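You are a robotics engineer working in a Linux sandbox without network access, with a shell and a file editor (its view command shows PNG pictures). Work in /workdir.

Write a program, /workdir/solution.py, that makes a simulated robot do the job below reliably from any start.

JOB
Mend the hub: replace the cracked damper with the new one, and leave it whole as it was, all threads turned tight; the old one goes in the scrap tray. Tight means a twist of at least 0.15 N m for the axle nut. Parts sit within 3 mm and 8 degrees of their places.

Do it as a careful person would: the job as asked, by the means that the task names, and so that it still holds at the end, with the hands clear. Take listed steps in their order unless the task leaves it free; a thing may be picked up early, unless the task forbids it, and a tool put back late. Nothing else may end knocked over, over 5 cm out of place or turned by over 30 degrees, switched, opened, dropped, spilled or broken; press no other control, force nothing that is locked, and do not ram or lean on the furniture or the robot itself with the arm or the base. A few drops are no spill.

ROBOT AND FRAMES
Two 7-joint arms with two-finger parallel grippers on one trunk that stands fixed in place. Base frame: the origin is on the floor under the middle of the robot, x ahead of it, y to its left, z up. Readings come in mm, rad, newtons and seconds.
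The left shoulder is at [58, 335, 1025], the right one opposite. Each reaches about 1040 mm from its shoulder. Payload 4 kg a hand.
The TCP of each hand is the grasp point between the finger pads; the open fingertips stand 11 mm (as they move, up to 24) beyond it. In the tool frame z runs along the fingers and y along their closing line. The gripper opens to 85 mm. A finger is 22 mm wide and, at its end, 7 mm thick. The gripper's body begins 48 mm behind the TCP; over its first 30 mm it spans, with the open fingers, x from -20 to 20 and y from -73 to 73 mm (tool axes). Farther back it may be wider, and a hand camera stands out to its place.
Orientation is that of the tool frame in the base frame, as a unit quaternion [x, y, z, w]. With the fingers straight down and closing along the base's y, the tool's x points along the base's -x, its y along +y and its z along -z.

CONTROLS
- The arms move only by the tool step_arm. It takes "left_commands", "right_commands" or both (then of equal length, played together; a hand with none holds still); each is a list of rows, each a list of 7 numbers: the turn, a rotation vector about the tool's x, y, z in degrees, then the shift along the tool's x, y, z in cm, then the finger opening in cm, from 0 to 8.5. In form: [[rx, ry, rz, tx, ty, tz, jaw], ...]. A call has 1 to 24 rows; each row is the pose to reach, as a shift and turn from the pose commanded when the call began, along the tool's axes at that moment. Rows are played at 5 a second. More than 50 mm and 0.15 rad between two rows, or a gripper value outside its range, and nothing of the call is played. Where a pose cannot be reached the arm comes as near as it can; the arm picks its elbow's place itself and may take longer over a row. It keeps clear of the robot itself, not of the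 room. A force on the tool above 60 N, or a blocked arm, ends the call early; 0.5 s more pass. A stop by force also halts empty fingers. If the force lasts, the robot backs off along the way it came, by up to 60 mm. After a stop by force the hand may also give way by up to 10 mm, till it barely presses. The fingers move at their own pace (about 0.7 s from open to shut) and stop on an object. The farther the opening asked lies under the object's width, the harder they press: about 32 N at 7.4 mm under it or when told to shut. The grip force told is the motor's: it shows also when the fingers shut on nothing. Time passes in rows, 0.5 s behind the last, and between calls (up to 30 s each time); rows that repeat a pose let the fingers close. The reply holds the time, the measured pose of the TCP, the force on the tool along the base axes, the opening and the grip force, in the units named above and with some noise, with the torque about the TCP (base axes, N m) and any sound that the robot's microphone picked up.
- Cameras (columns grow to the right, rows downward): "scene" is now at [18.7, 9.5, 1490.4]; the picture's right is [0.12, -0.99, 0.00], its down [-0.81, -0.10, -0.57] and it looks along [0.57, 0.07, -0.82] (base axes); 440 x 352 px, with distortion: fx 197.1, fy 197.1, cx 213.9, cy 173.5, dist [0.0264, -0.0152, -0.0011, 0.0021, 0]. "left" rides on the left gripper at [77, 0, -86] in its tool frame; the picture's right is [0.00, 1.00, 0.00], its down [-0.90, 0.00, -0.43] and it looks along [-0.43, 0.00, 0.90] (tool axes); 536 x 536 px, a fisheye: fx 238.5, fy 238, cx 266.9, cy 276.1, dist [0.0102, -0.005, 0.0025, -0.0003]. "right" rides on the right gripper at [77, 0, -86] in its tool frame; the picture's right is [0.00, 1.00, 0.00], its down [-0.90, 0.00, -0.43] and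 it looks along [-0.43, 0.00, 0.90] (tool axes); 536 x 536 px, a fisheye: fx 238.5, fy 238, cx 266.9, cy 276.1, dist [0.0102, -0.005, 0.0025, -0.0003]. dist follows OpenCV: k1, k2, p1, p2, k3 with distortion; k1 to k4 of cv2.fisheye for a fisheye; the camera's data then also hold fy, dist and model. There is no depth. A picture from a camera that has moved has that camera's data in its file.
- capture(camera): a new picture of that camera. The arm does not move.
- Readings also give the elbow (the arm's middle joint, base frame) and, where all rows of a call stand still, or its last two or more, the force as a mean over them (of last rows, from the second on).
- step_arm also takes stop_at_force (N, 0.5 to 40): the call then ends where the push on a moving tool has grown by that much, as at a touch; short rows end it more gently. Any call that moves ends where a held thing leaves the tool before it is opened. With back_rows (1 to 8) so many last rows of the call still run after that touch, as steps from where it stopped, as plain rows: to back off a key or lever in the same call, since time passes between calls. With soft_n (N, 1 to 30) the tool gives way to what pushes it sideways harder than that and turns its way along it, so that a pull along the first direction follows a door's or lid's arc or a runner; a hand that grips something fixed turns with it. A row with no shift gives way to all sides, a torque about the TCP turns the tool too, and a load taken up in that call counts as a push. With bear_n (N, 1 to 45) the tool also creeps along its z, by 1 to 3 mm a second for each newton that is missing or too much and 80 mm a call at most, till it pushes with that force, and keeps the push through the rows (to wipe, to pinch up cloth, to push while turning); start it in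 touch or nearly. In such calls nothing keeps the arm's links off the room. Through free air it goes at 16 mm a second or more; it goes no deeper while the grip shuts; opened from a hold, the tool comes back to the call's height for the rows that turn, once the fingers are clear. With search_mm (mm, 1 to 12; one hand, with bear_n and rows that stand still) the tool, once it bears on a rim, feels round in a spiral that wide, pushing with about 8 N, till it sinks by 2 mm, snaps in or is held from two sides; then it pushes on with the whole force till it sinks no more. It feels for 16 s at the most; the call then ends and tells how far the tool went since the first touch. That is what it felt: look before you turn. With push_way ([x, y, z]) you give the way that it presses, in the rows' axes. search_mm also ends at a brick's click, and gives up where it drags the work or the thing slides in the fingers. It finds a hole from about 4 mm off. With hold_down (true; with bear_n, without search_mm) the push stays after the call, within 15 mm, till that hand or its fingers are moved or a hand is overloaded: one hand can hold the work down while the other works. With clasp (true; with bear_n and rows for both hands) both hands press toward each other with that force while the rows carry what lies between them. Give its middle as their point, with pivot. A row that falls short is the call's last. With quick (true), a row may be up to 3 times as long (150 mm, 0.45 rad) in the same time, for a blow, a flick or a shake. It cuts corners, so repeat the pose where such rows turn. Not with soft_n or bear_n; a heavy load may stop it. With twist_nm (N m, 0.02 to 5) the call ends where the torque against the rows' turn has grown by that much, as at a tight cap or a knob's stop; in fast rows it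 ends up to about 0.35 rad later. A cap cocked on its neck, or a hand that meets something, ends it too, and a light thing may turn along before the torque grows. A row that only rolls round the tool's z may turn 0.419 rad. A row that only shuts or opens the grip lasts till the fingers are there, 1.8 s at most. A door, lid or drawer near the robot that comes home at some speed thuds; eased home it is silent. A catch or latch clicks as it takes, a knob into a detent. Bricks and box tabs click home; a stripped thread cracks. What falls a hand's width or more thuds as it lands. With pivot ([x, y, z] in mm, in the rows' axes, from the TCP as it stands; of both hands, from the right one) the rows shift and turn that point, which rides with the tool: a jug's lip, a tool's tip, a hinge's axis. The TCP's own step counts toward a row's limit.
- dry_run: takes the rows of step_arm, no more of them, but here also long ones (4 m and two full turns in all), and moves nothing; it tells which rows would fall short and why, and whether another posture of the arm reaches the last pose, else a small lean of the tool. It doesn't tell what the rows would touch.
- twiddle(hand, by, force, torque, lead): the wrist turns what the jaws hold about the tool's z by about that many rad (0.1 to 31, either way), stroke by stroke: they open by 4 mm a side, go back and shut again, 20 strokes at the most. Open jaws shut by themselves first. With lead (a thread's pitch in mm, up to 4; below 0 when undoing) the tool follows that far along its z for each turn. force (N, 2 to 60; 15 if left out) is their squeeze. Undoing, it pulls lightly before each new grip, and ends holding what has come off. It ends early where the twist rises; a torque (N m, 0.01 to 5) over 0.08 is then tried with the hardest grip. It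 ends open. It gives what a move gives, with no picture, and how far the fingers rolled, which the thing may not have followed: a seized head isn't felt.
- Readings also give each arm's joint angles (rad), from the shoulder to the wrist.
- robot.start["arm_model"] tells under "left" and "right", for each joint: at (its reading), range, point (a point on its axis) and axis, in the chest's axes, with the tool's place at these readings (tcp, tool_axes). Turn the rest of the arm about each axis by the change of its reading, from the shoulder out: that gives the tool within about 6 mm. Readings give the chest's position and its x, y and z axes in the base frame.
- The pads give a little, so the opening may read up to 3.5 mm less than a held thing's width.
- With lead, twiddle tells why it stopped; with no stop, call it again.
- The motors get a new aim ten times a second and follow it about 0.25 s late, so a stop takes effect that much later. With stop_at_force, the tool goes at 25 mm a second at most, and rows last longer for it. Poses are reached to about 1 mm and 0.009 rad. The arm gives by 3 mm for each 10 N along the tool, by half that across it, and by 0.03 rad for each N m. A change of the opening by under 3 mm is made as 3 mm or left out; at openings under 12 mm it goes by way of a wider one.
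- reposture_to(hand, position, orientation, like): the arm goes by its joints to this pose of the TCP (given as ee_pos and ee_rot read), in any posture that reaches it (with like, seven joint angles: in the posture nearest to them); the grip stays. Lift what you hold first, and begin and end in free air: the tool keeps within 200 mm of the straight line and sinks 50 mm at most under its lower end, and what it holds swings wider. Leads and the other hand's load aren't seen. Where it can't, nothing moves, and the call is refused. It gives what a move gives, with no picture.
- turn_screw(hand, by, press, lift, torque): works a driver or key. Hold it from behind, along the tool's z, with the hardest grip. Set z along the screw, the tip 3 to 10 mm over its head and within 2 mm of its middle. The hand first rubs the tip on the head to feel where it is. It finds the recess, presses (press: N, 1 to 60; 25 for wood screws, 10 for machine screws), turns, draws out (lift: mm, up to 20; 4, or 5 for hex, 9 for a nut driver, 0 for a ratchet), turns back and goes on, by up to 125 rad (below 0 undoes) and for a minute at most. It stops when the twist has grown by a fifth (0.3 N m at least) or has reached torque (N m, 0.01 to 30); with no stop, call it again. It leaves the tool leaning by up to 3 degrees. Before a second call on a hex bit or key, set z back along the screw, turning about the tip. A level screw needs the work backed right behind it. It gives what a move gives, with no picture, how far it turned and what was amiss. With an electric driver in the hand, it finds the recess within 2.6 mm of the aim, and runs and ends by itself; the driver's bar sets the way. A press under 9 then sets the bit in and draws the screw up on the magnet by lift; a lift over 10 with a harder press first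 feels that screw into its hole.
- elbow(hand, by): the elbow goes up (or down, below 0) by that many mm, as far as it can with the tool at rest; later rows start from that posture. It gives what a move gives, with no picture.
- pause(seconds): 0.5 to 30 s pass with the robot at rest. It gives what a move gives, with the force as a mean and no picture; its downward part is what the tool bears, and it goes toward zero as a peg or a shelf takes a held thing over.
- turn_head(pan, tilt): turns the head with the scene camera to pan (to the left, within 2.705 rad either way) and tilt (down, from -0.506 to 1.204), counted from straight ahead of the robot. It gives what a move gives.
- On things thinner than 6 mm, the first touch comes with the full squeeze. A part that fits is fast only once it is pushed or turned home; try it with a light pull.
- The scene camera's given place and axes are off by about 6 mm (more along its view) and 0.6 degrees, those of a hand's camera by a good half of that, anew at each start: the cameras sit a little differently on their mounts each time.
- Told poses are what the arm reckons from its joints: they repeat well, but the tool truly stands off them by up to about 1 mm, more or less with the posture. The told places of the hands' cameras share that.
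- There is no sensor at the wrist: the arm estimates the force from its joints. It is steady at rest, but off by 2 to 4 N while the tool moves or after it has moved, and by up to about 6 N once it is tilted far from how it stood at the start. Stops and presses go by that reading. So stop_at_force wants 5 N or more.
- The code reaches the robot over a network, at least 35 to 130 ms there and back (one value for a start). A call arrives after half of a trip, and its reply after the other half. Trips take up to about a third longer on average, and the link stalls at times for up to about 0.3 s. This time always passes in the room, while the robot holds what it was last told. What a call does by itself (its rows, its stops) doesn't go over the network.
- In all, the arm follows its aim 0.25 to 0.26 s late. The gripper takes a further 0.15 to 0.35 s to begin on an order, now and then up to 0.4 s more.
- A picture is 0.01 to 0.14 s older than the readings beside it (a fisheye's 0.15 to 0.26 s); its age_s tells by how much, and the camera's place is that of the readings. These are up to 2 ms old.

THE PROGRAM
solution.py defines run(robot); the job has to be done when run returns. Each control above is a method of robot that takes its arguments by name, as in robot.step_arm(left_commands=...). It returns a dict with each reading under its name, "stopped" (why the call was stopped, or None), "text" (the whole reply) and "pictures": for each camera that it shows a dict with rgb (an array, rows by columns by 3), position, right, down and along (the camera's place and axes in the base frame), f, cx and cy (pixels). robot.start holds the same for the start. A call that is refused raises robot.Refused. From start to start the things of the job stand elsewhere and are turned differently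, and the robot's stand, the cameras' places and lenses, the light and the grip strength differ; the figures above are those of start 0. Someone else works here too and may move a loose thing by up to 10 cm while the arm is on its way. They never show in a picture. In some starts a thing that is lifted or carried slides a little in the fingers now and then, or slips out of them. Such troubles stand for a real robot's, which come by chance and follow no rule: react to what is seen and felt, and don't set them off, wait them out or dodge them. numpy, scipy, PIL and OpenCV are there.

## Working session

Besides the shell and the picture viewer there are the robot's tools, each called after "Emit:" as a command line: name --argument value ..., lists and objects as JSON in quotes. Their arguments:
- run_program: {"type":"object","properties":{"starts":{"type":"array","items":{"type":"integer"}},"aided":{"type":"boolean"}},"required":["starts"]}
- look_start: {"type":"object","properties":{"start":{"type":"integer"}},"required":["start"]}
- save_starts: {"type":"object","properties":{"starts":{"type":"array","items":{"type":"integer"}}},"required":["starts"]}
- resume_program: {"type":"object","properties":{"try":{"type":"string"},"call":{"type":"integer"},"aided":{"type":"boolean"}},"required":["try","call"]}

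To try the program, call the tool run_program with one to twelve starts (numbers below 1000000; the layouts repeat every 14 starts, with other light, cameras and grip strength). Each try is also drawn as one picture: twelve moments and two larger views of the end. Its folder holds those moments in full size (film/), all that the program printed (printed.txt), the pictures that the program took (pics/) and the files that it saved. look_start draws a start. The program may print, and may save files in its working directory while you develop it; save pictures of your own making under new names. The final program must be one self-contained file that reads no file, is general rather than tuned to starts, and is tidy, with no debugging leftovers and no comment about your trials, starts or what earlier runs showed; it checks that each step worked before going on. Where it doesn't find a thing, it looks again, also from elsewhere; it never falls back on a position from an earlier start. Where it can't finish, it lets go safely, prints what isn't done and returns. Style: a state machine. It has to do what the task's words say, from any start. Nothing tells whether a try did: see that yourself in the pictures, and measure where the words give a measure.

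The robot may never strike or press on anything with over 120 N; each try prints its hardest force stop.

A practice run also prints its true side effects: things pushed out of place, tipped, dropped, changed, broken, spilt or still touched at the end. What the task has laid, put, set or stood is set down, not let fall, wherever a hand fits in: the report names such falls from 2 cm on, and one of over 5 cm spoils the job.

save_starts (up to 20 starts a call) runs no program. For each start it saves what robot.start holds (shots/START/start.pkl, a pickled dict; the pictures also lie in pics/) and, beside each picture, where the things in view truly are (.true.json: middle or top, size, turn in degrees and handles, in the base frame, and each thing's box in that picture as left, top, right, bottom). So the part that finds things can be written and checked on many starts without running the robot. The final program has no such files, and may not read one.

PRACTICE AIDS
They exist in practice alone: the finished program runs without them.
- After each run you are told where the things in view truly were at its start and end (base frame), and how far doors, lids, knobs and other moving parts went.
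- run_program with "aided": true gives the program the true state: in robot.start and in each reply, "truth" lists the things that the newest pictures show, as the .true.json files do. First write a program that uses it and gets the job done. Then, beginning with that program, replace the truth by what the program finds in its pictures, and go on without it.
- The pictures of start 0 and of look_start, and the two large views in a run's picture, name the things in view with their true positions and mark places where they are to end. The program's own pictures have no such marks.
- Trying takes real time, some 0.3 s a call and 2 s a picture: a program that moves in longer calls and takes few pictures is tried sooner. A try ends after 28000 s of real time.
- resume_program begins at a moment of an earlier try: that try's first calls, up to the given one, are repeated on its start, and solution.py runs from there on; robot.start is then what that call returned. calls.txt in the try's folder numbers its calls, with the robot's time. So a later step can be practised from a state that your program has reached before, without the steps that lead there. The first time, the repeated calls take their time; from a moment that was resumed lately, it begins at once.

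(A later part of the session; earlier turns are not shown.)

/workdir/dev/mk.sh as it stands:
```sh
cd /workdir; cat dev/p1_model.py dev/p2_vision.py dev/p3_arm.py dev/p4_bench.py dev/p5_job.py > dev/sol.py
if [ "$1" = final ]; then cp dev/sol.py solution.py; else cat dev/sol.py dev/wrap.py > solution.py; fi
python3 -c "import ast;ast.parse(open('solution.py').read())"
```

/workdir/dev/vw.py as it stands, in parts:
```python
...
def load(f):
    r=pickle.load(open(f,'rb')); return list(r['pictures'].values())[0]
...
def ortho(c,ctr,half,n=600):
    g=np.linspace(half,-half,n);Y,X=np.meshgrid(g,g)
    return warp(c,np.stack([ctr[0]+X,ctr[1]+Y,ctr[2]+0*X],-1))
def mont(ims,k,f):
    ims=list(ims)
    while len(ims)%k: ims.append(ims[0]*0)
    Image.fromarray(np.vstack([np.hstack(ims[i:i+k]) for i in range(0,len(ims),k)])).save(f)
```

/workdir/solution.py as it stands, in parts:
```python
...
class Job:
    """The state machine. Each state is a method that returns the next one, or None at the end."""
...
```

```bash
cd /workdir; cat dev/p5_job.py
```

```text
# ---------------------------------------------------------------- the job

class Job:
    """The state machine. Each state is a method that returns the next one, or None at the end."""

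    def __init__(self, robot):
        self.robot = robot
        self.arms = [Arm(robot, hand) for hand in ("left", "right")]
        self.bench = None
        self.pictures = list(robot.start["pictures"].values())
        self.place = {part: "hub" for part in STACK + (OLD,)} | {NEW: "lost"}
        self.part = None            # the part that the present state works on
        self.pocket = None          # (middle, direction from the axle) of the cracked damper's pocket
        self.hub_yaw = None         # the hand's yaw for work on the axle
        self.carrier_yaw = None     # the carrier's yaw as it was found
        self.grip_yaw = {}          # the hand's yaw when it set each part down
        self.shunned = []           # spots where a part could not be set down
        self.nut_loose = self.nut_tight = self.finished = False
        self.troubles = self.head_turns = 0

    def run(self):
        state = self.find_hub
        for _ in range(MAX_STATES):
            try:
                state = state()
            except Trouble as trouble:
                print(f"{state.__name__}: {trouble}")
                self.troubles += 1
                state = self.recover if self.troubles <= MAX_TROUBLES else None
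            if state is None:
                break
        self.leave()

    # -- helpers

    @property
    def held(self):
        return next((part for part, place in self.place.items() if place == "hand"), None)

    def travel_height(self):
        hang = self.held.hang if self.held else FINGER_REACH + 8.0
        return self.bench.origin[2] + AXLE_TOP + hang + 10.0

    def rise(self):
        """Straight up, as far as the arm's reach allows, to where the hand clears the axle."""
        arm, z = self.arm, self.travel_height()
        if arm.aim[2] < z - 1.0:
            arm.move(arm.within_reach(at_height(arm.aim, z)), step=12.0 if self.held else 30.0)

    def travel(self, point, yaw, jaw=None):
        """Up, across above everything on the bench, and down to the point."""
        arm = self.arm
        if not arm.reaches(point):
            raise Trouble("that place is out of reach")
        self.rise()
        over = arm.within_reach(at_height(point, max(point[2], self.travel_height())))
        arm.move(over, yaw, jaw, step=25.0 if self.held else 35.0)
        if np.linalg.norm(over - point) > 0.5:
            arm.move(point, step=20.0)

    def look_round(self):
        """Three pictures from above the axle, with the wrist turned between them."""
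        arm, views = self.arm, []
        point = arm.within_reach(at_height(self.bench.origin, self.travel_height()))
        side = 1.0 if arm.wrist_angle(point, arm.yaw) > 0 else -1.0
        for wrist in (110.0 * side, 0.0, -110.0 * side):
            self.travel(point, arm.yaw_for_wrist(point, wrist), None if self.held else 85.0)
            views.append(arm.look(clear=-0.47 if self.held is CARRIER else 0.05))
        return views

    def roomiest_yaw(self, tcp, yaws, opening, skip):
        """Of these yaws, the one that leaves the hand most room and suits the wrist."""
        def merit(yaw):
            strain = abs(wrap(self.arm.wrist_angle(tcp, yaw)))
            gap = self.bench.hand_clearance(tcp, yaw, opening, skip)
            return min(gap, 15.0) - 0.02 * strain - max(0.0, strain - 135.0)
        return max(yaws, key=merit)

    def seat_of(self, part):
        middle = self.pocket[0] if part in (OLD, NEW) else self.bench.origin
        return at_height(middle, self.bench.origin[2] + part.seat)

    def seat_yaw(self, part):
        """On a damper the jaws close along the ring, which keeps the hand off the axle."""
        if part in (OLD, NEW):
            inward = self.pocket[1] + 180.0
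            easy = abs(wrap(self.arm.wrist_angle(self.pocket[0], inward))) < 125.0
            return inward if easy else self.pocket[1]
        return self.hub_yaw

    def grasp(self, part, foot):
        """From above the part: sink round it, shut the jaws and lift it."""
        arm = self.arm
        tcp = foot + part.hang * UP
        arm.move(at_height(tcp, min(arm.aim[2], foot[2] + part.height + FINGER_REACH + 5.0)), step=20.0)
        if arm.feel_down(tcp[2], step=2.5) > tcp[2] + 2.5:
            raise Trouble(f"the fingers came down on something at the {part.name}")
        arm.set_jaws(0.0)
        if abs(arm.width - part.width) > 3.5:
            arm.set_jaws(part.opening)
            raise Trouble(f"the jaws did not shut on the {part.name}")
        self.lift(part)

    def lift(self, part):
        self.place[part] = "hand"
        self.bench.spots.pop(part, None)
        self.arm.move(self.arm.aim + 20.0 * UP, step=5.0)
        self.rise()
        if abs(self.arm.width - part.width) > 3.5:
            raise Trouble(f"the {part.name} did not come along")

    def see_held(self, view):
        """The held part's offset from under the TCP, and for the carrier its yaw."""
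        arm, part = self.arm, self.held
        foot = arm.position - part.hang * UP
        if part is CARRIER:
            yaws = arm.yaw + np.arange(-21.0, 22.0, 3.0)
            plate, yaw, score = fit_sprocket(view, foot + CARRIER_PLATE * UP, (8, 8, 6), yaws, facing=arm.yaw + 180.0)
            seen = plate - CARRIER_PLATE * UP
        else:
            yaw = arm.yaw
            seen, score = fit_part(view, part, foot, (10, 1, 0), frame(arm.yaw))
        print(f"  held {part.name}: {np.round((seen - foot) @ frame(arm.yaw), 1)} yaw {wrap(yaw - arm.yaw):.1f} score {score:.2f}")
        if score < FAINT_FIT:
            raise Trouble(f"the {part.name} does not show in the fingers")
        return seen - foot, yaw

    def see_standing(self, part, foot, span):
        """Look closely at a part that should stand near `foot`: where it is and its yaw, or None."""
        view, yaw = self.arm.look(), None
        if part is CARRIER:
            plate, yaw, score = fit_sprocket(view, foot + CARRIER_PLATE * UP, span, np.arange(0.0, 45.0, 3.0))
            foot, yaw = plate - CARRIER_PLATE * UP, bolt_yaw(view, plate, yaw)
        else:
            foot, score = fit_part(view, part, foot, span)
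        colour = colour_of(view, part, foot, self.bench.mat_colour(view))
        print(f"  see {part.name}: {np.round(foot, 1)} yaw {yaw} score {score:.2f} {colour}")
        return (foot, yaw) if score > CLEAR_FIT and colour == part.colour else None

    def let_go(self, part, place):
        """Open the jaws and come up to where the camera shows the part."""
        self.arm.set_jaws(part.opening)
        self.place[part] = place
        z = self.arm.position[2] + LOOK_HEIGHT
        self.arm.move(self.arm.within_reach(at_height(self.arm.aim, z)), step=15.0)

    def stand_aside(self, arm):
        side = np.sign(arm.shoulder[1])
        point = at_height(arm.shoulder + 300.0 * heading(10.0 * side), arm.shoulder[2] + 125.0)
        arm.move(point, arm.yaw_for_wrist(point, np.clip(arm.wrist_angle(arm.aim, arm.yaw), -130.0, 130.0)))

    # -- states: finding things

    def find_hub(self):
        for guess in hub_candidates([View(picture) for picture in self.pictures]):
            arm, other = sorted(self.arms, key=lambda a: level_distance(guess, a.shoulder))
            self.arm = arm
            self.stand_aside(other)
            stand = guess - 80.0 * heading(bearing(guess - arm.shoulder))
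            stand = arm.within_reach(at_height(stand, BENCH_GUESS + 330.0))
            arm.move(stand, arm.yaw_for_wrist(stand), jaw=85.0)
            self.overview = arm.look()
            for middle in hub_candidates([self.overview]):
                plate, yaw, score = fit_sprocket(self.overview, middle, (12, 12, 12), np.arange(0.0, 45.0, 3.0))
                print(f"  hub {np.round(plate, 1)} {yaw:.1f} score {score:.2f}")
                if score > FAINT_FIT:
                    self.bench = Bench(plate - PLATE_TOP * UP, yaw)
                    return self.measure_hub
        return self.look_elsewhere

    def look_elsewhere(self):
        pans = (0.0, 0.8, -0.8)
        if self.head_turns == len(pans):
            return None
        for arm in self.arms:
            self.stand_aside(arm)
        self.robot.turn_head(pan=pans[self.head_turns], tilt=0.9)
        self.head_turns += 1
        self.pictures = [self.robot.capture(camera=name)["pictures"][name] for name in ("scene", "left", "right")]
        return self.find_hub

    def measure_hub(self):
        """Fix the hub's place and the camera's mount from all round, and the height by touch."""
        arm, bench = self.arm, self.bench
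        views = self.look_round() + [self.overview]
        sightings = []
        for view in views:
            plate, yaw, _ = fit_sprocket(view, bench.above(PLATE_TOP), (14, 14, 8), [bench.yaw])
            sightings += sight_holes(view, plate, yaw)
        if len(sightings) < 16:
            raise Trouble("the sprocket's holes do not show well")
        _, plate, yaw, _ = calibrate(sightings, bench.above(PLATE_TOP), bench.yaw, 20.0)
        self.hub_yaw = arm.easiest(plate, bolt_yaw(views[1], plate, yaw) + 90.0 * np.arange(4))
        self.carrier_yaw = self.hub_yaw

        top = plate[2] - PLATE_TOP + AXLE_TOP + FINGER_REACH
        arm.move(at_height(plate, top + 14.0), self.hub_yaw, jaw=0.0)
        touched = arm.feel_down(top - 14.0)
        arm.move(at_height(plate, touched + 18.0))
        if touched < top - 11.0:
            raise Trouble("the axle was not felt")
        arm.mount, plate, _, misfit = calibrate(sightings, plate + (touched - top) * UP, yaw, 0.05)
        print(f"  plate {np.round(plate, 1)} yaw {self.hub_yaw:.1f} mount {np.round(arm.mount, 4)} misfit {misfit:.2f} touch {touched - top:.1f} n {len(sightings)}")
        if misfit > 1.0:
            raise Trouble("the views of the hub disagree")
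        self.bench = Bench(plate - PLATE_TOP * UP, self.hub_yaw)
        self.bench.measure_mat(views)
        print(f"  mat {self.bench.low} {self.bench.high} {wrap(self.bench.yaw):.1f}")
        self.measured = True
        self.take_stock(views)
        return self.choose

    def take_stock(self, views):
        """Bring the places of the tray and of the loose parts up to date."""
        bench = self.bench
        bench.find_tray(views)
        for part, foot in list(bench.spots.items()):
            if bench.search(part, views, near=foot) is None and any(bench.shows(v, foot) for v in views):
                del bench.spots[part]
                self.place[part] = "lost"
        for part in (CARRIER, SHIELD, OLD, NEW, NUT, SPACER):
            if self.place[part] == "lost":
                foot = bench.search(part, views)
                if foot is not None:
                    bench.spots[part], self.place[part] = foot, "bench"
        print("  stock", bench.tray, {p.name: np.round(f).tolist() for p, f in bench.spots.items()})

    def survey(self):
        self.take_stock(self.look_round())
        missing = [part.name for part, place in self.place.items() if place == "lost"]
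        if missing or self.bench.tray is None:
            raise Trouble(f"not found: {', '.join(missing) or 'scrap tray'}")
        return self.choose

    def find_cracked(self):
        """With the carrier off: which of the four dampers is the brown, cracked one."""
        arm, bench = self.arm, self.bench
        self.travel(at_height(bench.origin, self.travel_height()), self.hub_yaw, jaw=85.0)
        view = arm.look()
        dampers = []
        for direction in self.carrier_yaw + 45.0 + 90.0 * np.arange(4):
            nominal = bench.above(OLD.seat) + POCKET_RING * heading(direction)
            top = replace(OLD, body=((OLD.radius, HUB_FACE - OLD.seat, OLD.height),))
            foot, score = fit_part(view, top, nominal, (3, 3, 0))
            red = np.median(view.colours(circle(foot + OLD.height * UP, 11.0)[0])[:, 1])
            dampers.append((red, wrap(bearing(foot - bench.origin) - direction), direction))
            print(f"  damper {np.round(foot - nominal, 1)} score {score:.2f} red {red:.2f} {colour_of(view, OLD, foot, bench.mat_colour(view))}")
        dampers.sort()
        if dampers[-1][0] - dampers[-2][0] < 0.08:
            self.hub_yaw = arm.easiest(bench.origin, (self.hub_yaw - 90.0, self.hub_yaw + 90.0))
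            raise Trouble("no damper stands out as the cracked one")
        turn = float(np.median([d[1] for d in dampers]))
        self.carrier_yaw += turn
        direction = dampers[-1][2] + turn
        self.pocket = (bench.origin + POCKET_RING * heading(direction), direction)
        return self.choose

    # -- states: handling

    def choose(self):
        """The next step, from where the parts are."""
        place, held = self.place, self.held
        if "lost" in place.values() or self.bench.tray is None:
            return self.survey
        if place[NEW] == "hub" and place[OLD] == "tray":
            self.part = next((part for part in STACK if place[part] != "hub"), None)
        else:
            self.part = next((part for part in STACK[::-1] if place[part] == "hub"), None)
            self.part = self.part or (NEW if place[OLD] == "tray" else OLD)
        if held and held is not self.part:
            self.part = held
            return self.park
        if held:
            return self.scrap if held is OLD else self.fit
        if self.part is None:
            return self.check if self.nut_tight else self.tighten
        if place[self.part] == "bench":
            return self.fetch
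        if self.part is OLD and self.pocket is None:
            return self.find_cracked
        return self.undo_nut if self.part is NUT else self.take_off

    def undo_nut(self):
        arm = self.arm
        tcp = self.seat_of(NUT) + (NUT.hang - 1.0) * UP
        self.travel(tcp + 20.0 * UP, self.hub_yaw, NUT.opening)
        if arm.feel_down(tcp[2], step=2.5) > tcp[2] + 2.5:
            raise Trouble("the fingers came down on something at the nut")
        turns = 0.0
        for attempt in range(6):
            stop, made = arm.twiddle(-1, 0.6 + 0.3 * attempt)
            turns += made
            print(f"  undo {turns:.2f} {stop} {np.round(arm.position, 1)}")
            if "come off" in stop:
                self.lift(NUT)
                return self.choose
            arm.move(at_height(tcp, tcp[2] + min(turns * THREAD_PITCH, THREAD_LENGTH)))
        raise Trouble("the nut does not come off")

    def take_off(self):
        part = self.part
        if part is CARRIER:
            self.take_stock(self.look_round())
        foot = self.seat_of(part)
        self.travel(at_height(foot, self.travel_height()), self.seat_yaw(part), part.opening)
        self.grasp(part, foot)
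        return self.choose

    def park(self):
        """Set the held part down on a free spot of the mat."""
        arm, bench, part = self.arm, self.bench, self.part
        keep_clear = list(self.shunned)
        if part is not CARRIER and self.place[CARRIER] == "hub" and self.place[NEW] != "hub":
            keep_clear.append((bench.free_spot(CARRIER, arm, self.shunned)[0], CARRIER.radius))
        spot, gap = bench.free_spot(part, arm, keep_clear)
        print(f"  park {part.name} at {np.round(spot)} local {np.round(bench.local(spot))} gap {gap:.0f}")
        if gap < 0.0:
            self.shunned = []
            raise Trouble(f"there is no room for the {part.name}")
        tcp = spot + part.hang * UP
        yaw = self.hub_yaw
        if part is not CARRIER:
            yaw = self.roomiest_yaw(tcp, yaw + np.arange(0.0, 360.0, 15.0), part.opening, part)
        self.travel(at_height(spot, self.travel_height()), yaw)
        view = arm.look()
        offset, _ = self.see_held(view)
        if part is not CARRIER:
            ground = spot + grid(*[np.arange(-1.0, 1.01, 0.1) * (part.radius + 4.0)] * 2)
            print(f"  bare {np.percentile(view.sharpness(ground), 98):.1f}")
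            if np.percentile(view.sharpness(ground), 98) > 9.0:
                self.shunned.append((spot, 10.0))
                return self.survey
        arm.move(tcp + 35.0 * UP, step=20.0)
        arm.feel_down(tcp[2] + 9.0, step=4.0)
        rest = arm.feel_down(tcp[2] - 5.0) - tcp[2]
        print(f"  rest {rest:.1f}")
        if rest > 9.0:
            self.shunned.append((spot, 10.0))
            self.rise()
            return self.survey
        self.grip_yaw[part] = arm.yaw
        self.let_go(part, "lost")
        seen = self.see_standing(part, at_height(spot + offset, spot[2]), (8, 8, 0))
        if seen is None:
            raise Trouble(f"the {part.name} does not stand where it was set down")
        bench.spots[part], self.place[part] = seen[0], "bench"
        return self.choose

    def fetch(self):
        """Look closely at a part on the bench and pick it up."""
        arm, bench, part = self.arm, self.bench, self.part
        foot = bench.spots[part]
        period = {CARRIER: 90.0, NUT: 60.0}.get(part, 15.0)
        yaws = self.grip_yaw.get(part, self.hub_yaw) + np.arange(0.0, 360.0, period)
        yaw = self.roomiest_yaw(foot + part.hang * UP, yaws[:1] if part is CARRIER else yaws, part.opening, part)
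        self.travel(foot + (part.hang + LOOK_HEIGHT) * UP, yaw, part.opening)
        seen = self.see_standing(part, foot, (12, 12, 0))
        if seen is None:
            del bench.spots[part]
            self.place[part] = "lost"
            return self.choose
        bench.spots[part] = seen[0]
        if level_distance(seen[0], foot) > 6.0:
            return self.fetch
        if part is CARRIER:
            arm.move(yaw=arm.yaw + wrap(seen[1] - arm.yaw, 90.0))
        self.grasp(part, seen[0])
        return self.choose

    def scrap(self):
        """Stand the cracked damper in the middle of the tray."""
        arm, bench = self.arm, self.bench
        middle, along = bench.tray
        tcp = middle + (TRAY_FLOOR + OLD.hang) * UP
        yaw = self.roomiest_yaw(tcp, along + 90.0 * np.arange(4), OLD.opening, None)
        self.travel(tcp + (LOOK_HEIGHT + 20.0) * UP, yaw)
        view = arm.look()
        offset, _ = self.see_held(view)
        if not bench.find_tray([view]):
            bench.tray = None
            return self.choose
        print("  tray", bench.tray)
        if level_distance(bench.tray[0], middle) > 8.0 or abs(wrap(bench.tray[1] - along, 180.0)) > 20.0:
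            return self.scrap
        arm.move(tcp + 30.0 * UP, step=20.0)
        if arm.feel_down(tcp[2] - 5.0) > tcp[2] + 9.0:
            bench.tray = None
            raise Trouble("the cracked damper met something above the tray's floor")
        self.let_go(OLD, "tray")
        if self.see_standing(OLD, at_height(tcp + offset, tcp[2] - OLD.hang), (10, 10, 0)) is None:
            self.place[OLD] = "lost"
        return self.choose

    def fit(self):
        """Lower the held part onto the axle, or into the pocket, till it is home."""
        arm, bench, part = self.arm, self.bench, self.part
        seat = self.seat_of(part) + (THREAD_LENGTH if part is NUT else 0.0) * UP
        mouth = bench.origin[2] + {NEW: HUB_FACE, CARRIER: AXLE_TOP - 14.0}.get(part, AXLE_TOP)
        self.travel(at_height(seat, self.travel_height()), self.seat_yaw(part))
        offset, yaw = self.see_held(arm.look())
        turn = wrap(self.carrier_yaw - yaw, 90.0) if part is CARRIER else 0.0
        tcp = seat + part.hang * UP - frame(turn) @ offset
        entry = mouth + tcp[2] - seat[2]
        arm.move(at_height(tcp, min(arm.aim[2], entry + 16.0)), arm.yaw + turn, step=20.0)
        z = arm.feel_down(entry - 6.0)
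        print(f"  entry {z - entry:.1f}")
        if z > entry - 3.0:
            z = arm.feel_for_hole(5.0)
            print(f"  search {z - entry:.1f} {np.round(arm.position - tcp, 1)}")
        if z > tcp[2] + 22.0 and z < entry - 3.0:
            arm.feel_down(tcp[2] + 20.0, step=4.0)
        z = arm.feel_down(tcp[2] - 4.0)
        print(f"  home {z - tcp[2]:.1f} {arm.read('force')}")
        if z > tcp[2] + 3.0:
            raise Trouble(f"the {part.name} stopped {z - tcp[2]:.0f} mm short of its seat")
        if part is NUT:
            self.place[NUT] = "hub"
            return self.choose
        self.let_go(part, "hub")
        seen = self.see_standing(part, seat, (0, 0, 8))
        return self.choose

    def tighten(self):
        arm = self.arm
        tcp = self.seat_of(NUT) + (NUT.hang - 0.5) * UP
        turns = 0.0
        for _ in range(6):
            stop, made = arm.twiddle(1, NUT_TORQUE)
            turns += made
            print(f"  tighten {turns:.2f} {stop} {np.round(arm.position, 1)}")
            if "torque" in stop:
                self.nut_tight = True
                return self.choose
            arm.move(at_height(tcp, tcp[2] + max(THREAD_LENGTH - turns * THREAD_PITCH, 0.0)))
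        raise Trouble("the nut does not get tight")

    def check(self):
        self.let_go(NUT, "hub")
        self.see_standing(NUT, self.seat_of(NUT), (0, 0, 8))
        self.finished = True
        return None

    def recover(self):
        """After a trouble: get clear, and find out whether the hand still holds its part."""
        if not getattr(self, "measured", False):
            return self.find_hub
        arm, part = self.arm, self.held
        if part and abs(arm.width - part.width) > 3.5:
            self.place[part] = "lost"
        self.rise()
        return self.choose

    def leave(self):
        if self.bench:
            self.rise()
            self.stand_aside(self.arm)
        print("The hub is mended." if self.finished else f"Not done: { {p.name: w for p, w in self.place.items()} }")


def run(robot):
    Job(robot).run()
```

```bash
cd /workdir; sh dev/mk.sh; cat dev/t3.py; cat dev/vw.py | head -60; cat dev/col.py | head -30
```

```text
import sys,time; sys.path.insert(0,'dev')
from sol import *; from col import tr,pickle
class R: Refused=Exception
for s in range(14):
    d=pickle.load(open(f'shots/{s}/start.pkl','rb')); th=tr(s); H=np.array(th['sprocket carrier']['centre'])
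    r=R(); r.start=d; arm=min((Arm(r,h) for h in('left','right')),key=lambda a:level_distance(H,a.shoulder))
    b=Bench(at_height(H,740),th['sprocket carrier']['yaw']+90); b.low=np.array([-212,-172]); b.high=np.array([100,198])
    vs=[View(d['pictures'][h],clear=.6) for h in('left','right')]
    ok=b.find_tray(vs); t=th.get('scrap tray'); e=(np.round(b.tray[0]-t['centre'])[:2],round(wrap(b.tray[1]-t['yaw'],180))) if ok and t else b.tray
    if t: b.tray=(at_height(t['centre'],740),t['yaw'])
    b.spots[NEW]=at_height(th['damper']['centre'],740); out=[]
    for p in STACK[::-1]:
        kc=[] if p is CARRIER else [(b.free_spot(CARRIER,arm)[0],71)]
        sp,g=b.free_spot(p,arm,kc); b.spots[p]=sp; out.append((*np.round(b.local(sp))[:2].astype(int).tolist(),round(g)))
    print(s,arm.hand,round(arm.reach_at(932.5)-level_distance(H,arm.shoulder)),ok,e,out)
import numpy as np, cv2, pickle, sys
from PIL import Image
def project(c,P):
    P=np.asarray(P,float)-c['position']
    x=P@c['right'];y=P@c['down'];z=P@c['along']
    d=c['dist']
    if c['model']=='fisheye':
        r=np.hypot(x,y)+1e-9; t=np.arctan2(r,z); t2=t*t
        td=t*(1+t2*(d[0]+t2*(d[1]+t2*(d[2]+t2*d[3]))))
        return np.stack([c['cx']+c['f']*td*x/r,c['cy']+c['fy']*td*y/r],-1)
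    x=x/z;y=y/z;r2=x*x+y*y;k=1+r2*(d[0]+r2*(d[1]+r2*d[4]))
    return np.stack([c['cx']+c['f']*(x*k+2*d[2]*x*y+d[3]*(r2+2*x*x)),c['cy']+c['fy']*(y*k+d[2]*(r2+2*y*y)+2*d[3]*x*y)],-1)
def ray(c,uv):
    uv=np.asarray(uv,float);x=(uv[...,0]-c['cx'])/c['f'];y=(uv[...,1]-c['cy'])/c['fy'];td=np.hypot(x,y)+1e-9;t=td.copy();d=c['dist']
    for _ in range(8):
        t2=t*t;t=td/(1+t2*(d[0]+t2*(d[1]+t2*(d[2]+t2*d[3]))))
    return (np.sin(t)*x/td)[...,None]*c['right']+(np.sin(t)*y/td)[...,None]*c['down']+np.cos(t)[...,None]*c['along']
def load(f):
    r=pickle.load(open(f,'rb')); return list(r['pictures'].values())[0]
def warp(c,P):
    uv=project(c,P).astype(np.float32); return cv2.remap(c['rgb'],uv[...,0],uv[...,1],cv2.INTER_CUBIC)
def persp(c,target,half,n=600):
    a=np.asarray(target,float)-c['position'];a/=np.linalg.norm(a)
    r=-c['right']; r=r-a*(r@a); r/=np.linalg.norm(r); d=np.cross(a,r)
    g=np.linspace(-half,half,n);X,Y=np.meshgrid(g,g)
    return warp(c,np.asarray(target,float)+X[...,None]*r+Y[...,None]*d)
def ortho(c,ctr,half,n=600):
    g=np.linspace(half,-half,n);Y,X=np.meshgrid(g,g)
    return warp(c,np.stack([ctr[0]+X,ctr[1]+Y,ctr[2]+0*X],-1))
def mont(ims,k,f):
    ims=list(ims)
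    while len(ims)%k: ims.append(ims[0]*0)
    Image.fromarray(np.vstack([np.hstack(ims[i:i+k]) for i in range(0,len(ims),k)])).save(f)
import sys,json; sys.path.insert(0,'dev')
from vw import *
def tr(s):
    th={}
    for c in ['scene','left','right']:
        for t in json.load(open(f'shots/{s}/pics/000_{c}.true.json'))['things']:
            if 'centre' in t: th[t['name']]=t
    return th
if __name__=='__main__':
  for s in range(34):
    th=tr(s); d=pickle.load(open(f'shots/{s}/start.pkl','rb'))
    H=np.array(th['sprocket carrier']['centre']); y=np.radians(th['sprocket carrier']['yaw']+90)
    u=np.array([np.cos(y),np.sin(y),0]);v=np.array([-u[1],u[0],0])
    c=d['pictures']['left' if s%14==11 else 'right']
    def col(P):
        x=np.median(warp(c,np.array(P)[None]).reshape(-1,3).astype(float),0)+4; return '%3d %5.2f %5.2f'%(x.mean(),np.log(x[0]/x[1]),np.log(x[1]/x[2]))
    a=np.linspace(0,6.28,30)[:,None]; ring=np.cos(a)*u+np.sin(a)*v
    Z=lambda P,z:np.array([P[0],P[1],z])
    print(s,H[:2],th['damper']['centre'][:2] if 'damper' in th else None,'gold',col(Z(H,812)+43*ring),'| mat',col(Z(H,740)-150*u+130*ring[:,:]*0+np.linspace(-160,180,30)[:,None]*v),'| top',col(Z(H,740)-270*v-100*u+40*ring),'| tray',col(Z(th['scrap tray']['centre'],744)+20*ring) if 'scrap tray' in th else '')
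```

Emit:
run_program --starts '[0]' --aided true

```text
start 0: the program ran to its end; ended at 311 s after 55 calls; force stops 0; side effects: rh shield is still touched; picture: runs/013_start0/film.png
truly, at the start (base frame, mm): damper middle [526.0, 91.0, 752.0], turned -132.0 degrees; sprocket carrier middle [627.0, -12.0, 809.0], turned -45.0 degrees; dust shield middle [627.0, -12.0, 835.0], turned -45.0 degrees; axle spacer middle [627.0, -12.0, 850.0], turned -45.0 degrees; axle nut middle [627.0, -12.0, 866.0], turned -45.0 degrees; scrap tray top [497.0, -68.0, 744.0], turned 79.0 degrees; scrap tray middle [497.0, -68.0, 753.0], turned 79.0 degrees
truly, at the end (base frame, mm): damper middle [526.0, 91.0, 752.0], turned -132.0 degrees; sprocket carrier middle [627.0, -12.0, 809.0], turned -45.0 degrees; dust shield middle [356.0, -387.0, 1128.0], turned -85.0 degrees; axle spacer middle [578.0, -99.0, 749.0], turned -60.0 degrees; axle nut middle [688.0, -109.0, 747.0], turned -120.0 degrees; scrap tray top [497.0, -68.0, 744.0], turned 79.0 degrees
[0] find_hub 
  hub [626.5 -12.9 815.7] 0.3 score 0.65
[3] measure_hub 
  plate [627.6 -11.8 813.9] yaw 225.0 mount [-1.4299e+00 -1.6810e+00  4.0439e+00  5.0000e-03  1.3000e-03  4.1000e-03] misfit 0.12 touch -3.2 n 28
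  mat [-212. -172.] [96. 82.] 45.0
  stock (array([500.13525391, -66.03457642, 741.40019042]), np.float64(79.2696304321289)) {'new damper': [527.0, 92.0, 741.0]}
[13] undo_nut axle nut
  undo 2.42  [627.  -12.1 890.9]
  undo 4.42  [628.1 -11.7 893.2]
  undo 6.44 it has come off its thread and is still held [626.8 -12.4 900.9]
[22] park axle nut
  park axle nut at [ 688. -110.  741.] local [ -27. -112.    0.] gap 24
  held axle nut: [ 0.2 -0.4  0. ] yaw 0.0 score 0.32
  bare 0.9
  rest -0.9
  see axle nut: [ 689.3 -109.   741.4] yaw None score 0.40 dark
[31] take_off axle spacer
[38] park axle spacer
  park axle spacer at [578. -99. 741.] local [-97. -27.   0.] gap 9
  held axle spacer: [0.2 0.  0. ] yaw 0.0 score 0.56
  bare 4.2
  rest -0.2
  see axle spacer: [578.7 -98.7 741.4] yaw None score 0.60 steel
[47] take_off dust shield
[54] park dust shield
  park dust shield at [ 642. -128.  741.] local [-72. -92.   0.] gap -2
park: there is no room for the dust shield
[54] recover dust shield
[54] park dust shield
  park dust shield at [ 642. -128.  741.] local [-72. -92.   0.] gap -2
park: there is no room for the dust shield
[54] recover dust shield
[54] park dust shield
  park dust shield at [ 642. -128.  741.] local [-72. -92.   0.] gap -2
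park: there is no room for the dust shield
[54] recover dust shield
[54] park dust shield
  park dust shield at [ 642. -128.  741.] local [-72. -92.   0.] gap -2
park: there is no room for the dust shield
Not done: {'sprocket carrier': 'hub', 'dust shield': 'hand', 'axle spacer': 'bench', 'axle nut': 'bench', 'cracked damper': 'hub', 'new damper': 'bench'}
calls 55 real 143
```

```bash
cd /workdir; ls runs/013_start0 runs/013_start0/pics; cut -c1-250 runs/013_start0/log.txt | head -40; python3 - <<'E'
import sys; sys.path.insert(0,'dev')
from vw import *
import glob
fs=sorted(glob.glob('runs/013_start0/c0*.pkl'))[:4]
ims=[load(f)['rgb'] for f in fs]+[ortho(load(f),(627,-12,740),330,536) for f in fs]
mont(ims,4,'dev/o.png')
E
```

```text
runs/013_start0:
c003.pkl
c005.pkl
c007.pkl
c009.pkl
c025.pkl
c031.pkl
c040.pkl
c047.pkl
calls.txt
film
film.png
log.txt
pics
printed.txt
solution.py

runs/013_start0/pics:
000_left.json
000_left.png
000_right.json
000_right.png
000_scene.json
000_scene.png
004_right.json
004_right.png
006_right.json
006_right.png
009_right.json
009_right.png
011_right.json
011_right.png
033_right.json
033_right.png
040_right.json
040_right.png
050_right.json
050_right.png
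058_right.json
058_right.png
== find_hub
1 step_arm left 2.5 [353.0, 387.6, 1149.9] F [-1.5, -1.5, -0.6] Tz 0.06 w 85.3 0.0 j [-0.417, 1.548] 2.428 el 1444.9 []
2 step_arm right 7.6 [565.8, -45.3, 1070.5] F [0.0, 1.5, 0.6] Tz -0.05 w 85.3 0.1 j [0.426, 0.794] 0.133 el 1344.9 []
3 capture [('damper', [526.0, 91.0, 752.0], -132.0, 0), ('sprocket carrier', [627.0, -12.0, 809.0], -45.0, 0), ('dust shield', [627.0, -12.0, 835.0], -45.0, 0), ('axle nut', [627.0, -12.0, 866.0], -45.0, 0), ('scrap tray', [497.0, -68.0, 753.0], 79.0
== measure_hub
4 step_arm right 11.9 [626.2, -12.2, 917.5] F [-0.2, -1.7, 1.5] Tz -0.05 w 85.3 0.0 j [0.084, 0.791] 1.812 el 1275.0 []
5 capture [('damper', [526.0, 91.0, 752.0], -132.0, 0), ('sprocket carrier', [627.0, -12.0, 809.0], -45.0, 0), ('dust shield', [627.0, -12.0, 835.0], -45.0, 0), ('axle spacer', [627.0, -12.0, 850.0], -45.0, 0), ('axle nut', [627.0, -12.0, 866.0], -45
6 step_arm right 15.8 [626.7, -13.0, 917.7] F [0.6, -0.4, 1.2] Tz -0.04 w 85.3 0.0 j [0.428, 0.801] 0.127 el 1268.0 []
7 capture [('damper', [526.0, 91.0, 752.0], -132.0, 0), ('sprocket carrier', [627.0, -12.0, 809.0], -45.0, 0), ('dust shield', [627.0, -12.0, 835.0], -45.0, 0), ('axle spacer', [627.0, -12.0, 850.0], -45.0, 0), ('axle nut', [627.0, -12.0, 866.0], -45
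8 step_arm right 20.0 [626.2, -12.4, 918.2] F [0.1, -0.6, 0.4] Tz -0.02 w 85.3 0.2 j [0.777, 0.801] -1.803 el 1249.0 []
9 capture [('damper', [526.0, 91.0, 752.0], -132.0, 0), ('sprocket carrier', [627.0, -12.0, 809.0], -45.0, 0), ('dust shield', [627.0, -12.0, 835.0], -45.0, 0), ('axle spacer', [627.0, -12.0, 850.0], -45.0, 0), ('axle nut', [627.0, -12.0, 866.0], -45
10 step_arm right 25.1 [627.6, -11.3, 915.1] F [-0.1, -0.5, 0.8] Tz -0.13 w 0.0 25.0 j [0.367, 0.794] 0.414 el 1267.9 []
11 step_arm right 28.9 [627.2, -11.5, 897.9] F [-0.6, -0.4, 1.2] Tz 0.02 w 0.0 26.0 j [0.36, 0.827] 0.417 el 1264.0 ["stopped in row 16 (right hand): the force on the tool changed by as much as was asked; the commanded pose now lies on the row's line
12 step_arm right 30.4 [628.0, -11.2, 897.9] F [-0.1, -0.6, 1.3] Tz 0.0 w 0.0 25.3 j [0.358, 0.822] 0.417 el 1264.0 ["stopped in row 5 (right hand): the force on the tool changed by as much as was asked; the commanded pose now lies on the row's line,
13 step_arm right 31.3 [628.1, -12.2, 915.9] F [-0.5, 0.3, 1.0] Tz -0.09 w 0.0 25.5 j [0.358, 0.792] 0.412 el 1269.1 []
== undo_nut
14 step_arm right 34.5 [627.9, -12.0, 915.7] F [-0.6, 0.2, 0.9] Tz -0.08 w 38.0 0.1 j [0.358, 0.792] 0.41 el 1268.1 []
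15 step_arm right 35.4 [627.6, -11.0, 907.4] F [-0.5, 0.9, 1.2] Tz -0.07 w 38.0 0.1 j [0.356, 0.806] 0.412 el 1266.1 []
16 step_arm right 37.8 [627.9, -11.5, 886.7] F [-0.6, 0.1, 1.2] Tz 0.0 w 38.0 0.0 j [0.349, 0.845] 0.417 el 1262.0 []
17 twiddle right 114.2 [627.0, -12.1, 890.9] F [-1.1, -0.8, -0.2] Tz -0.14 w 29.3 0.1 j [-0.494, 0.808] 2.7 el 1252.0 ['fingers rolled: -15.184', 'strokes: 6']
18 step_arm right 115.1 [627.4, -12.0, 890.5] F [-1.3, -0.4, -0.1] Tz -0.06 w 29.3 0.0 j [-0.494, 0.822] 2.695 el 1254.0 []
19 twiddle right 183.9 [628.1, -11.7, 893.2] F [-0.3, 0.5, 0.4] Tz -0.03 w 29.3 0.0 j [-0.555, 0.808] 2.669 el 1250.0 ['fingers rolled: -12.566', 'strokes: 5']
20 step_arm right 184.8 [626.9, -11.8, 893.0] F [-0.2, 0.0, 0.9] Tz -0.06 w 29.3 0.0 j [-0.56, 0.822] 2.669 el 1251.0 []
21 twiddle right 252.1 [626.8, -12.4, 900.9] F [-0.4, -0.9, 1.1] Tz -0.07 w 18.8 32.2 j [-0.602, 0.81] 2.827 el 1251.1 ['fingers rolled: -12.741', 'strokes: 5', 'stopped: it has come off its thread and is still held']
22 step_arm right 253.6 [627.1, -11.9, 920.6] F [-0.7, -1.1, 0.3] Tz -0.21 w 18.8 31.9 j [-0.604, 0.768] 2.84 el 1255.9 []
== park
23 step_arm right 259.0 [669.9, -81.4, 913.9] F [-0.3, 0.2, 0.6] Tz 0.04 w 18.8 31.3 j [-0.08, 0.723] 0.271 el 1262.1 []
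24 step_arm right 261.7 [687.7, -109.7, 911.4] F [0.2, -0.7, -0.8] Tz -0.11 w 18.8 31.6 j [0.136, 0.686] -0.812 el 1253.9 []
25 capture [('damper', [660.0, -12.0, 790.0], -45.0, 0), ('damper', [526.0, 91.0, 752.0], -132.0, 0), ('sprocket carrier', [627.0, -12.0, 809.0], -45.0, 0), ('dust shield', [627.0, -12.0, 835.0], -45.0, 0), ('axle nut', [687.0, -110.0, 889.0], -120.0
26 step_arm right 263.7 [687.9, -110.0, 804.1] F [-0.6, -1.2, 1.4] Tz -0.13 w 18.8 32.1 j [0.127, 0.852] -0.798 el 1223.1 []
27 step_arm right 265.9 [687.7, -109.8, 778.0] F [-0.4, -0.2, 0.9] Tz 0.12 w 18.8 31.5 j [0.126, 0.873] -0.796 el 1212.1 []
28 step_arm right 268.6 [688.5, -109.3, 768.5] F [-1.4, -1.1, 6.5] Tz -0.1 w 18.8 31.6 j [0.124, 0.874] -0.794 el 1207.0 []
29 step_arm right 270.2 [688.4, -109.3, 768.4] F [0.1, -0.3, 0.7] Tz -0.15 w 38.0 0.0 j [0.126, 0.871] -0.796 el 1206.0 []
30 step_arm right 271.7 [688.6, -110.3, 818.0] F [0.6, -0.4, 0.6] Tz -0.11 w 38.3 0.1 j [0.129, 0.836] -0.799 el 1228.1 []
31 capture [('damper', [526.0, 91.0, 752.0], -132.0, 0), ('sprocket carrier', [627.0, -12.0, 809.0], -45.0, 0), ('dust shield', [627.0, -12.0, 835.0], -45.0, 0), ('axle nut', [688.0, -109.0, 747.0], -120.0, 0), ('scrap tray', [497.0, -68.0, 753.0], 7
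== take_off
32 step_arm right 273.3 [688.3, -110.0, 916.0] F [0.2, -0.6, 1.4] Tz -0.04 w 38.3 0.0 j [0.134, 0.67] -0.812 el 1253.8 []
33 step_arm right 276.2 [628.0, -11.4, 916.3] F [0.5, -1.1, 1.1] Tz -0.06 w 41.2 0.1 j [-0.106, 0.773] 0.237 el 1271.2 []
34 step_arm right 277.4 [627.3, -11.8, 889.1] F [0.2, -0.7, 1.2] Tz -0.01 w 41.2 0.1 j [-0.106, 0.831] 0.232 el 1265.8 []
35 step_arm right 279.9 [627.5, -11.3, 869.1] F [-0.5, -0.7, 1.6] Tz -0.05 w 41.2 0.2 j [-0.105, 0.862] 0.23 el 1260.0 []
```

View /workdir/dev/o.png

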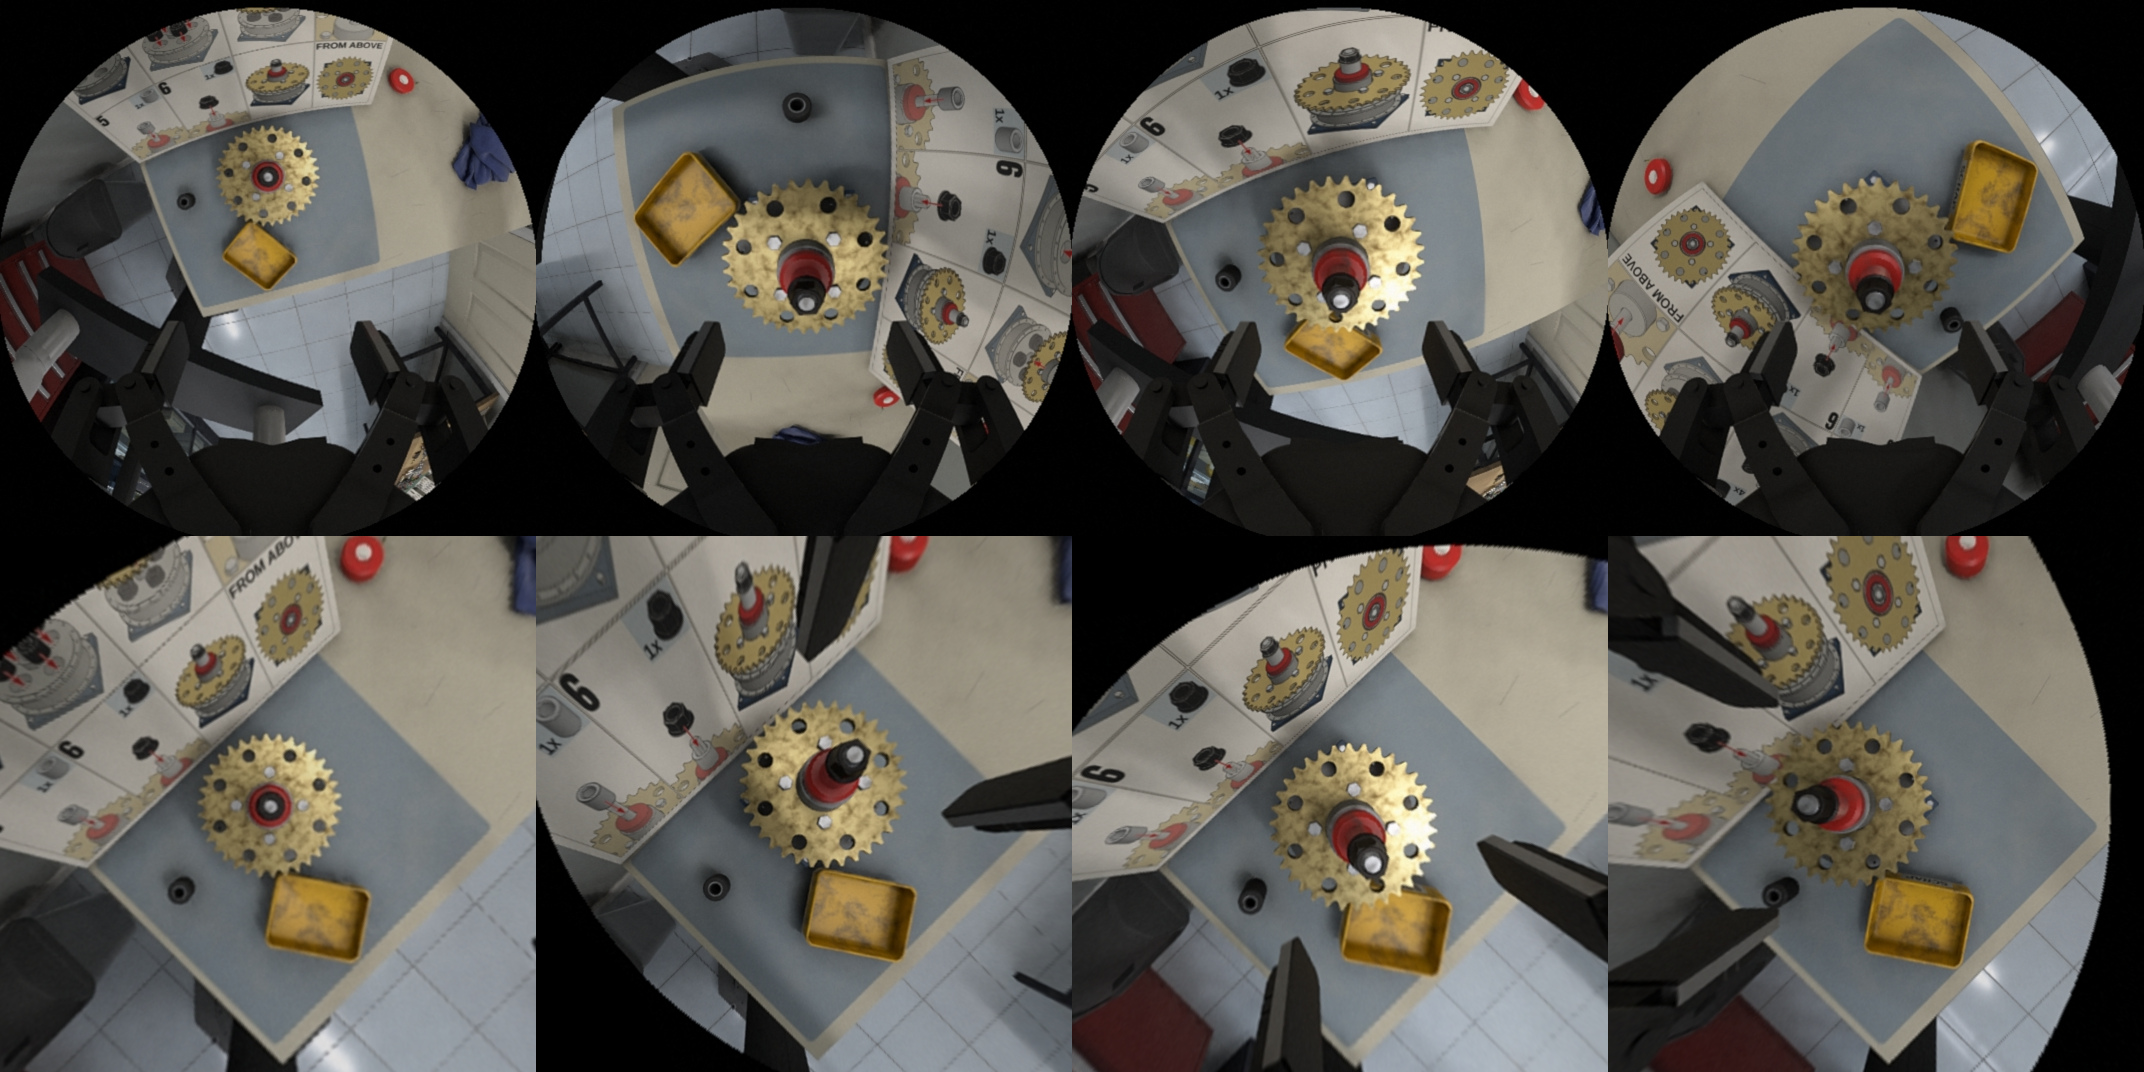

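```bash
cd /workdir; cat > dev/stop1.py <<'E'

def _stop(self): return None
Job.choose=_stop
Job.recover=_stop
E
sh dev/mk.sh; cat dev/stop1.py >> solution.py
```

```text
(no output)
```

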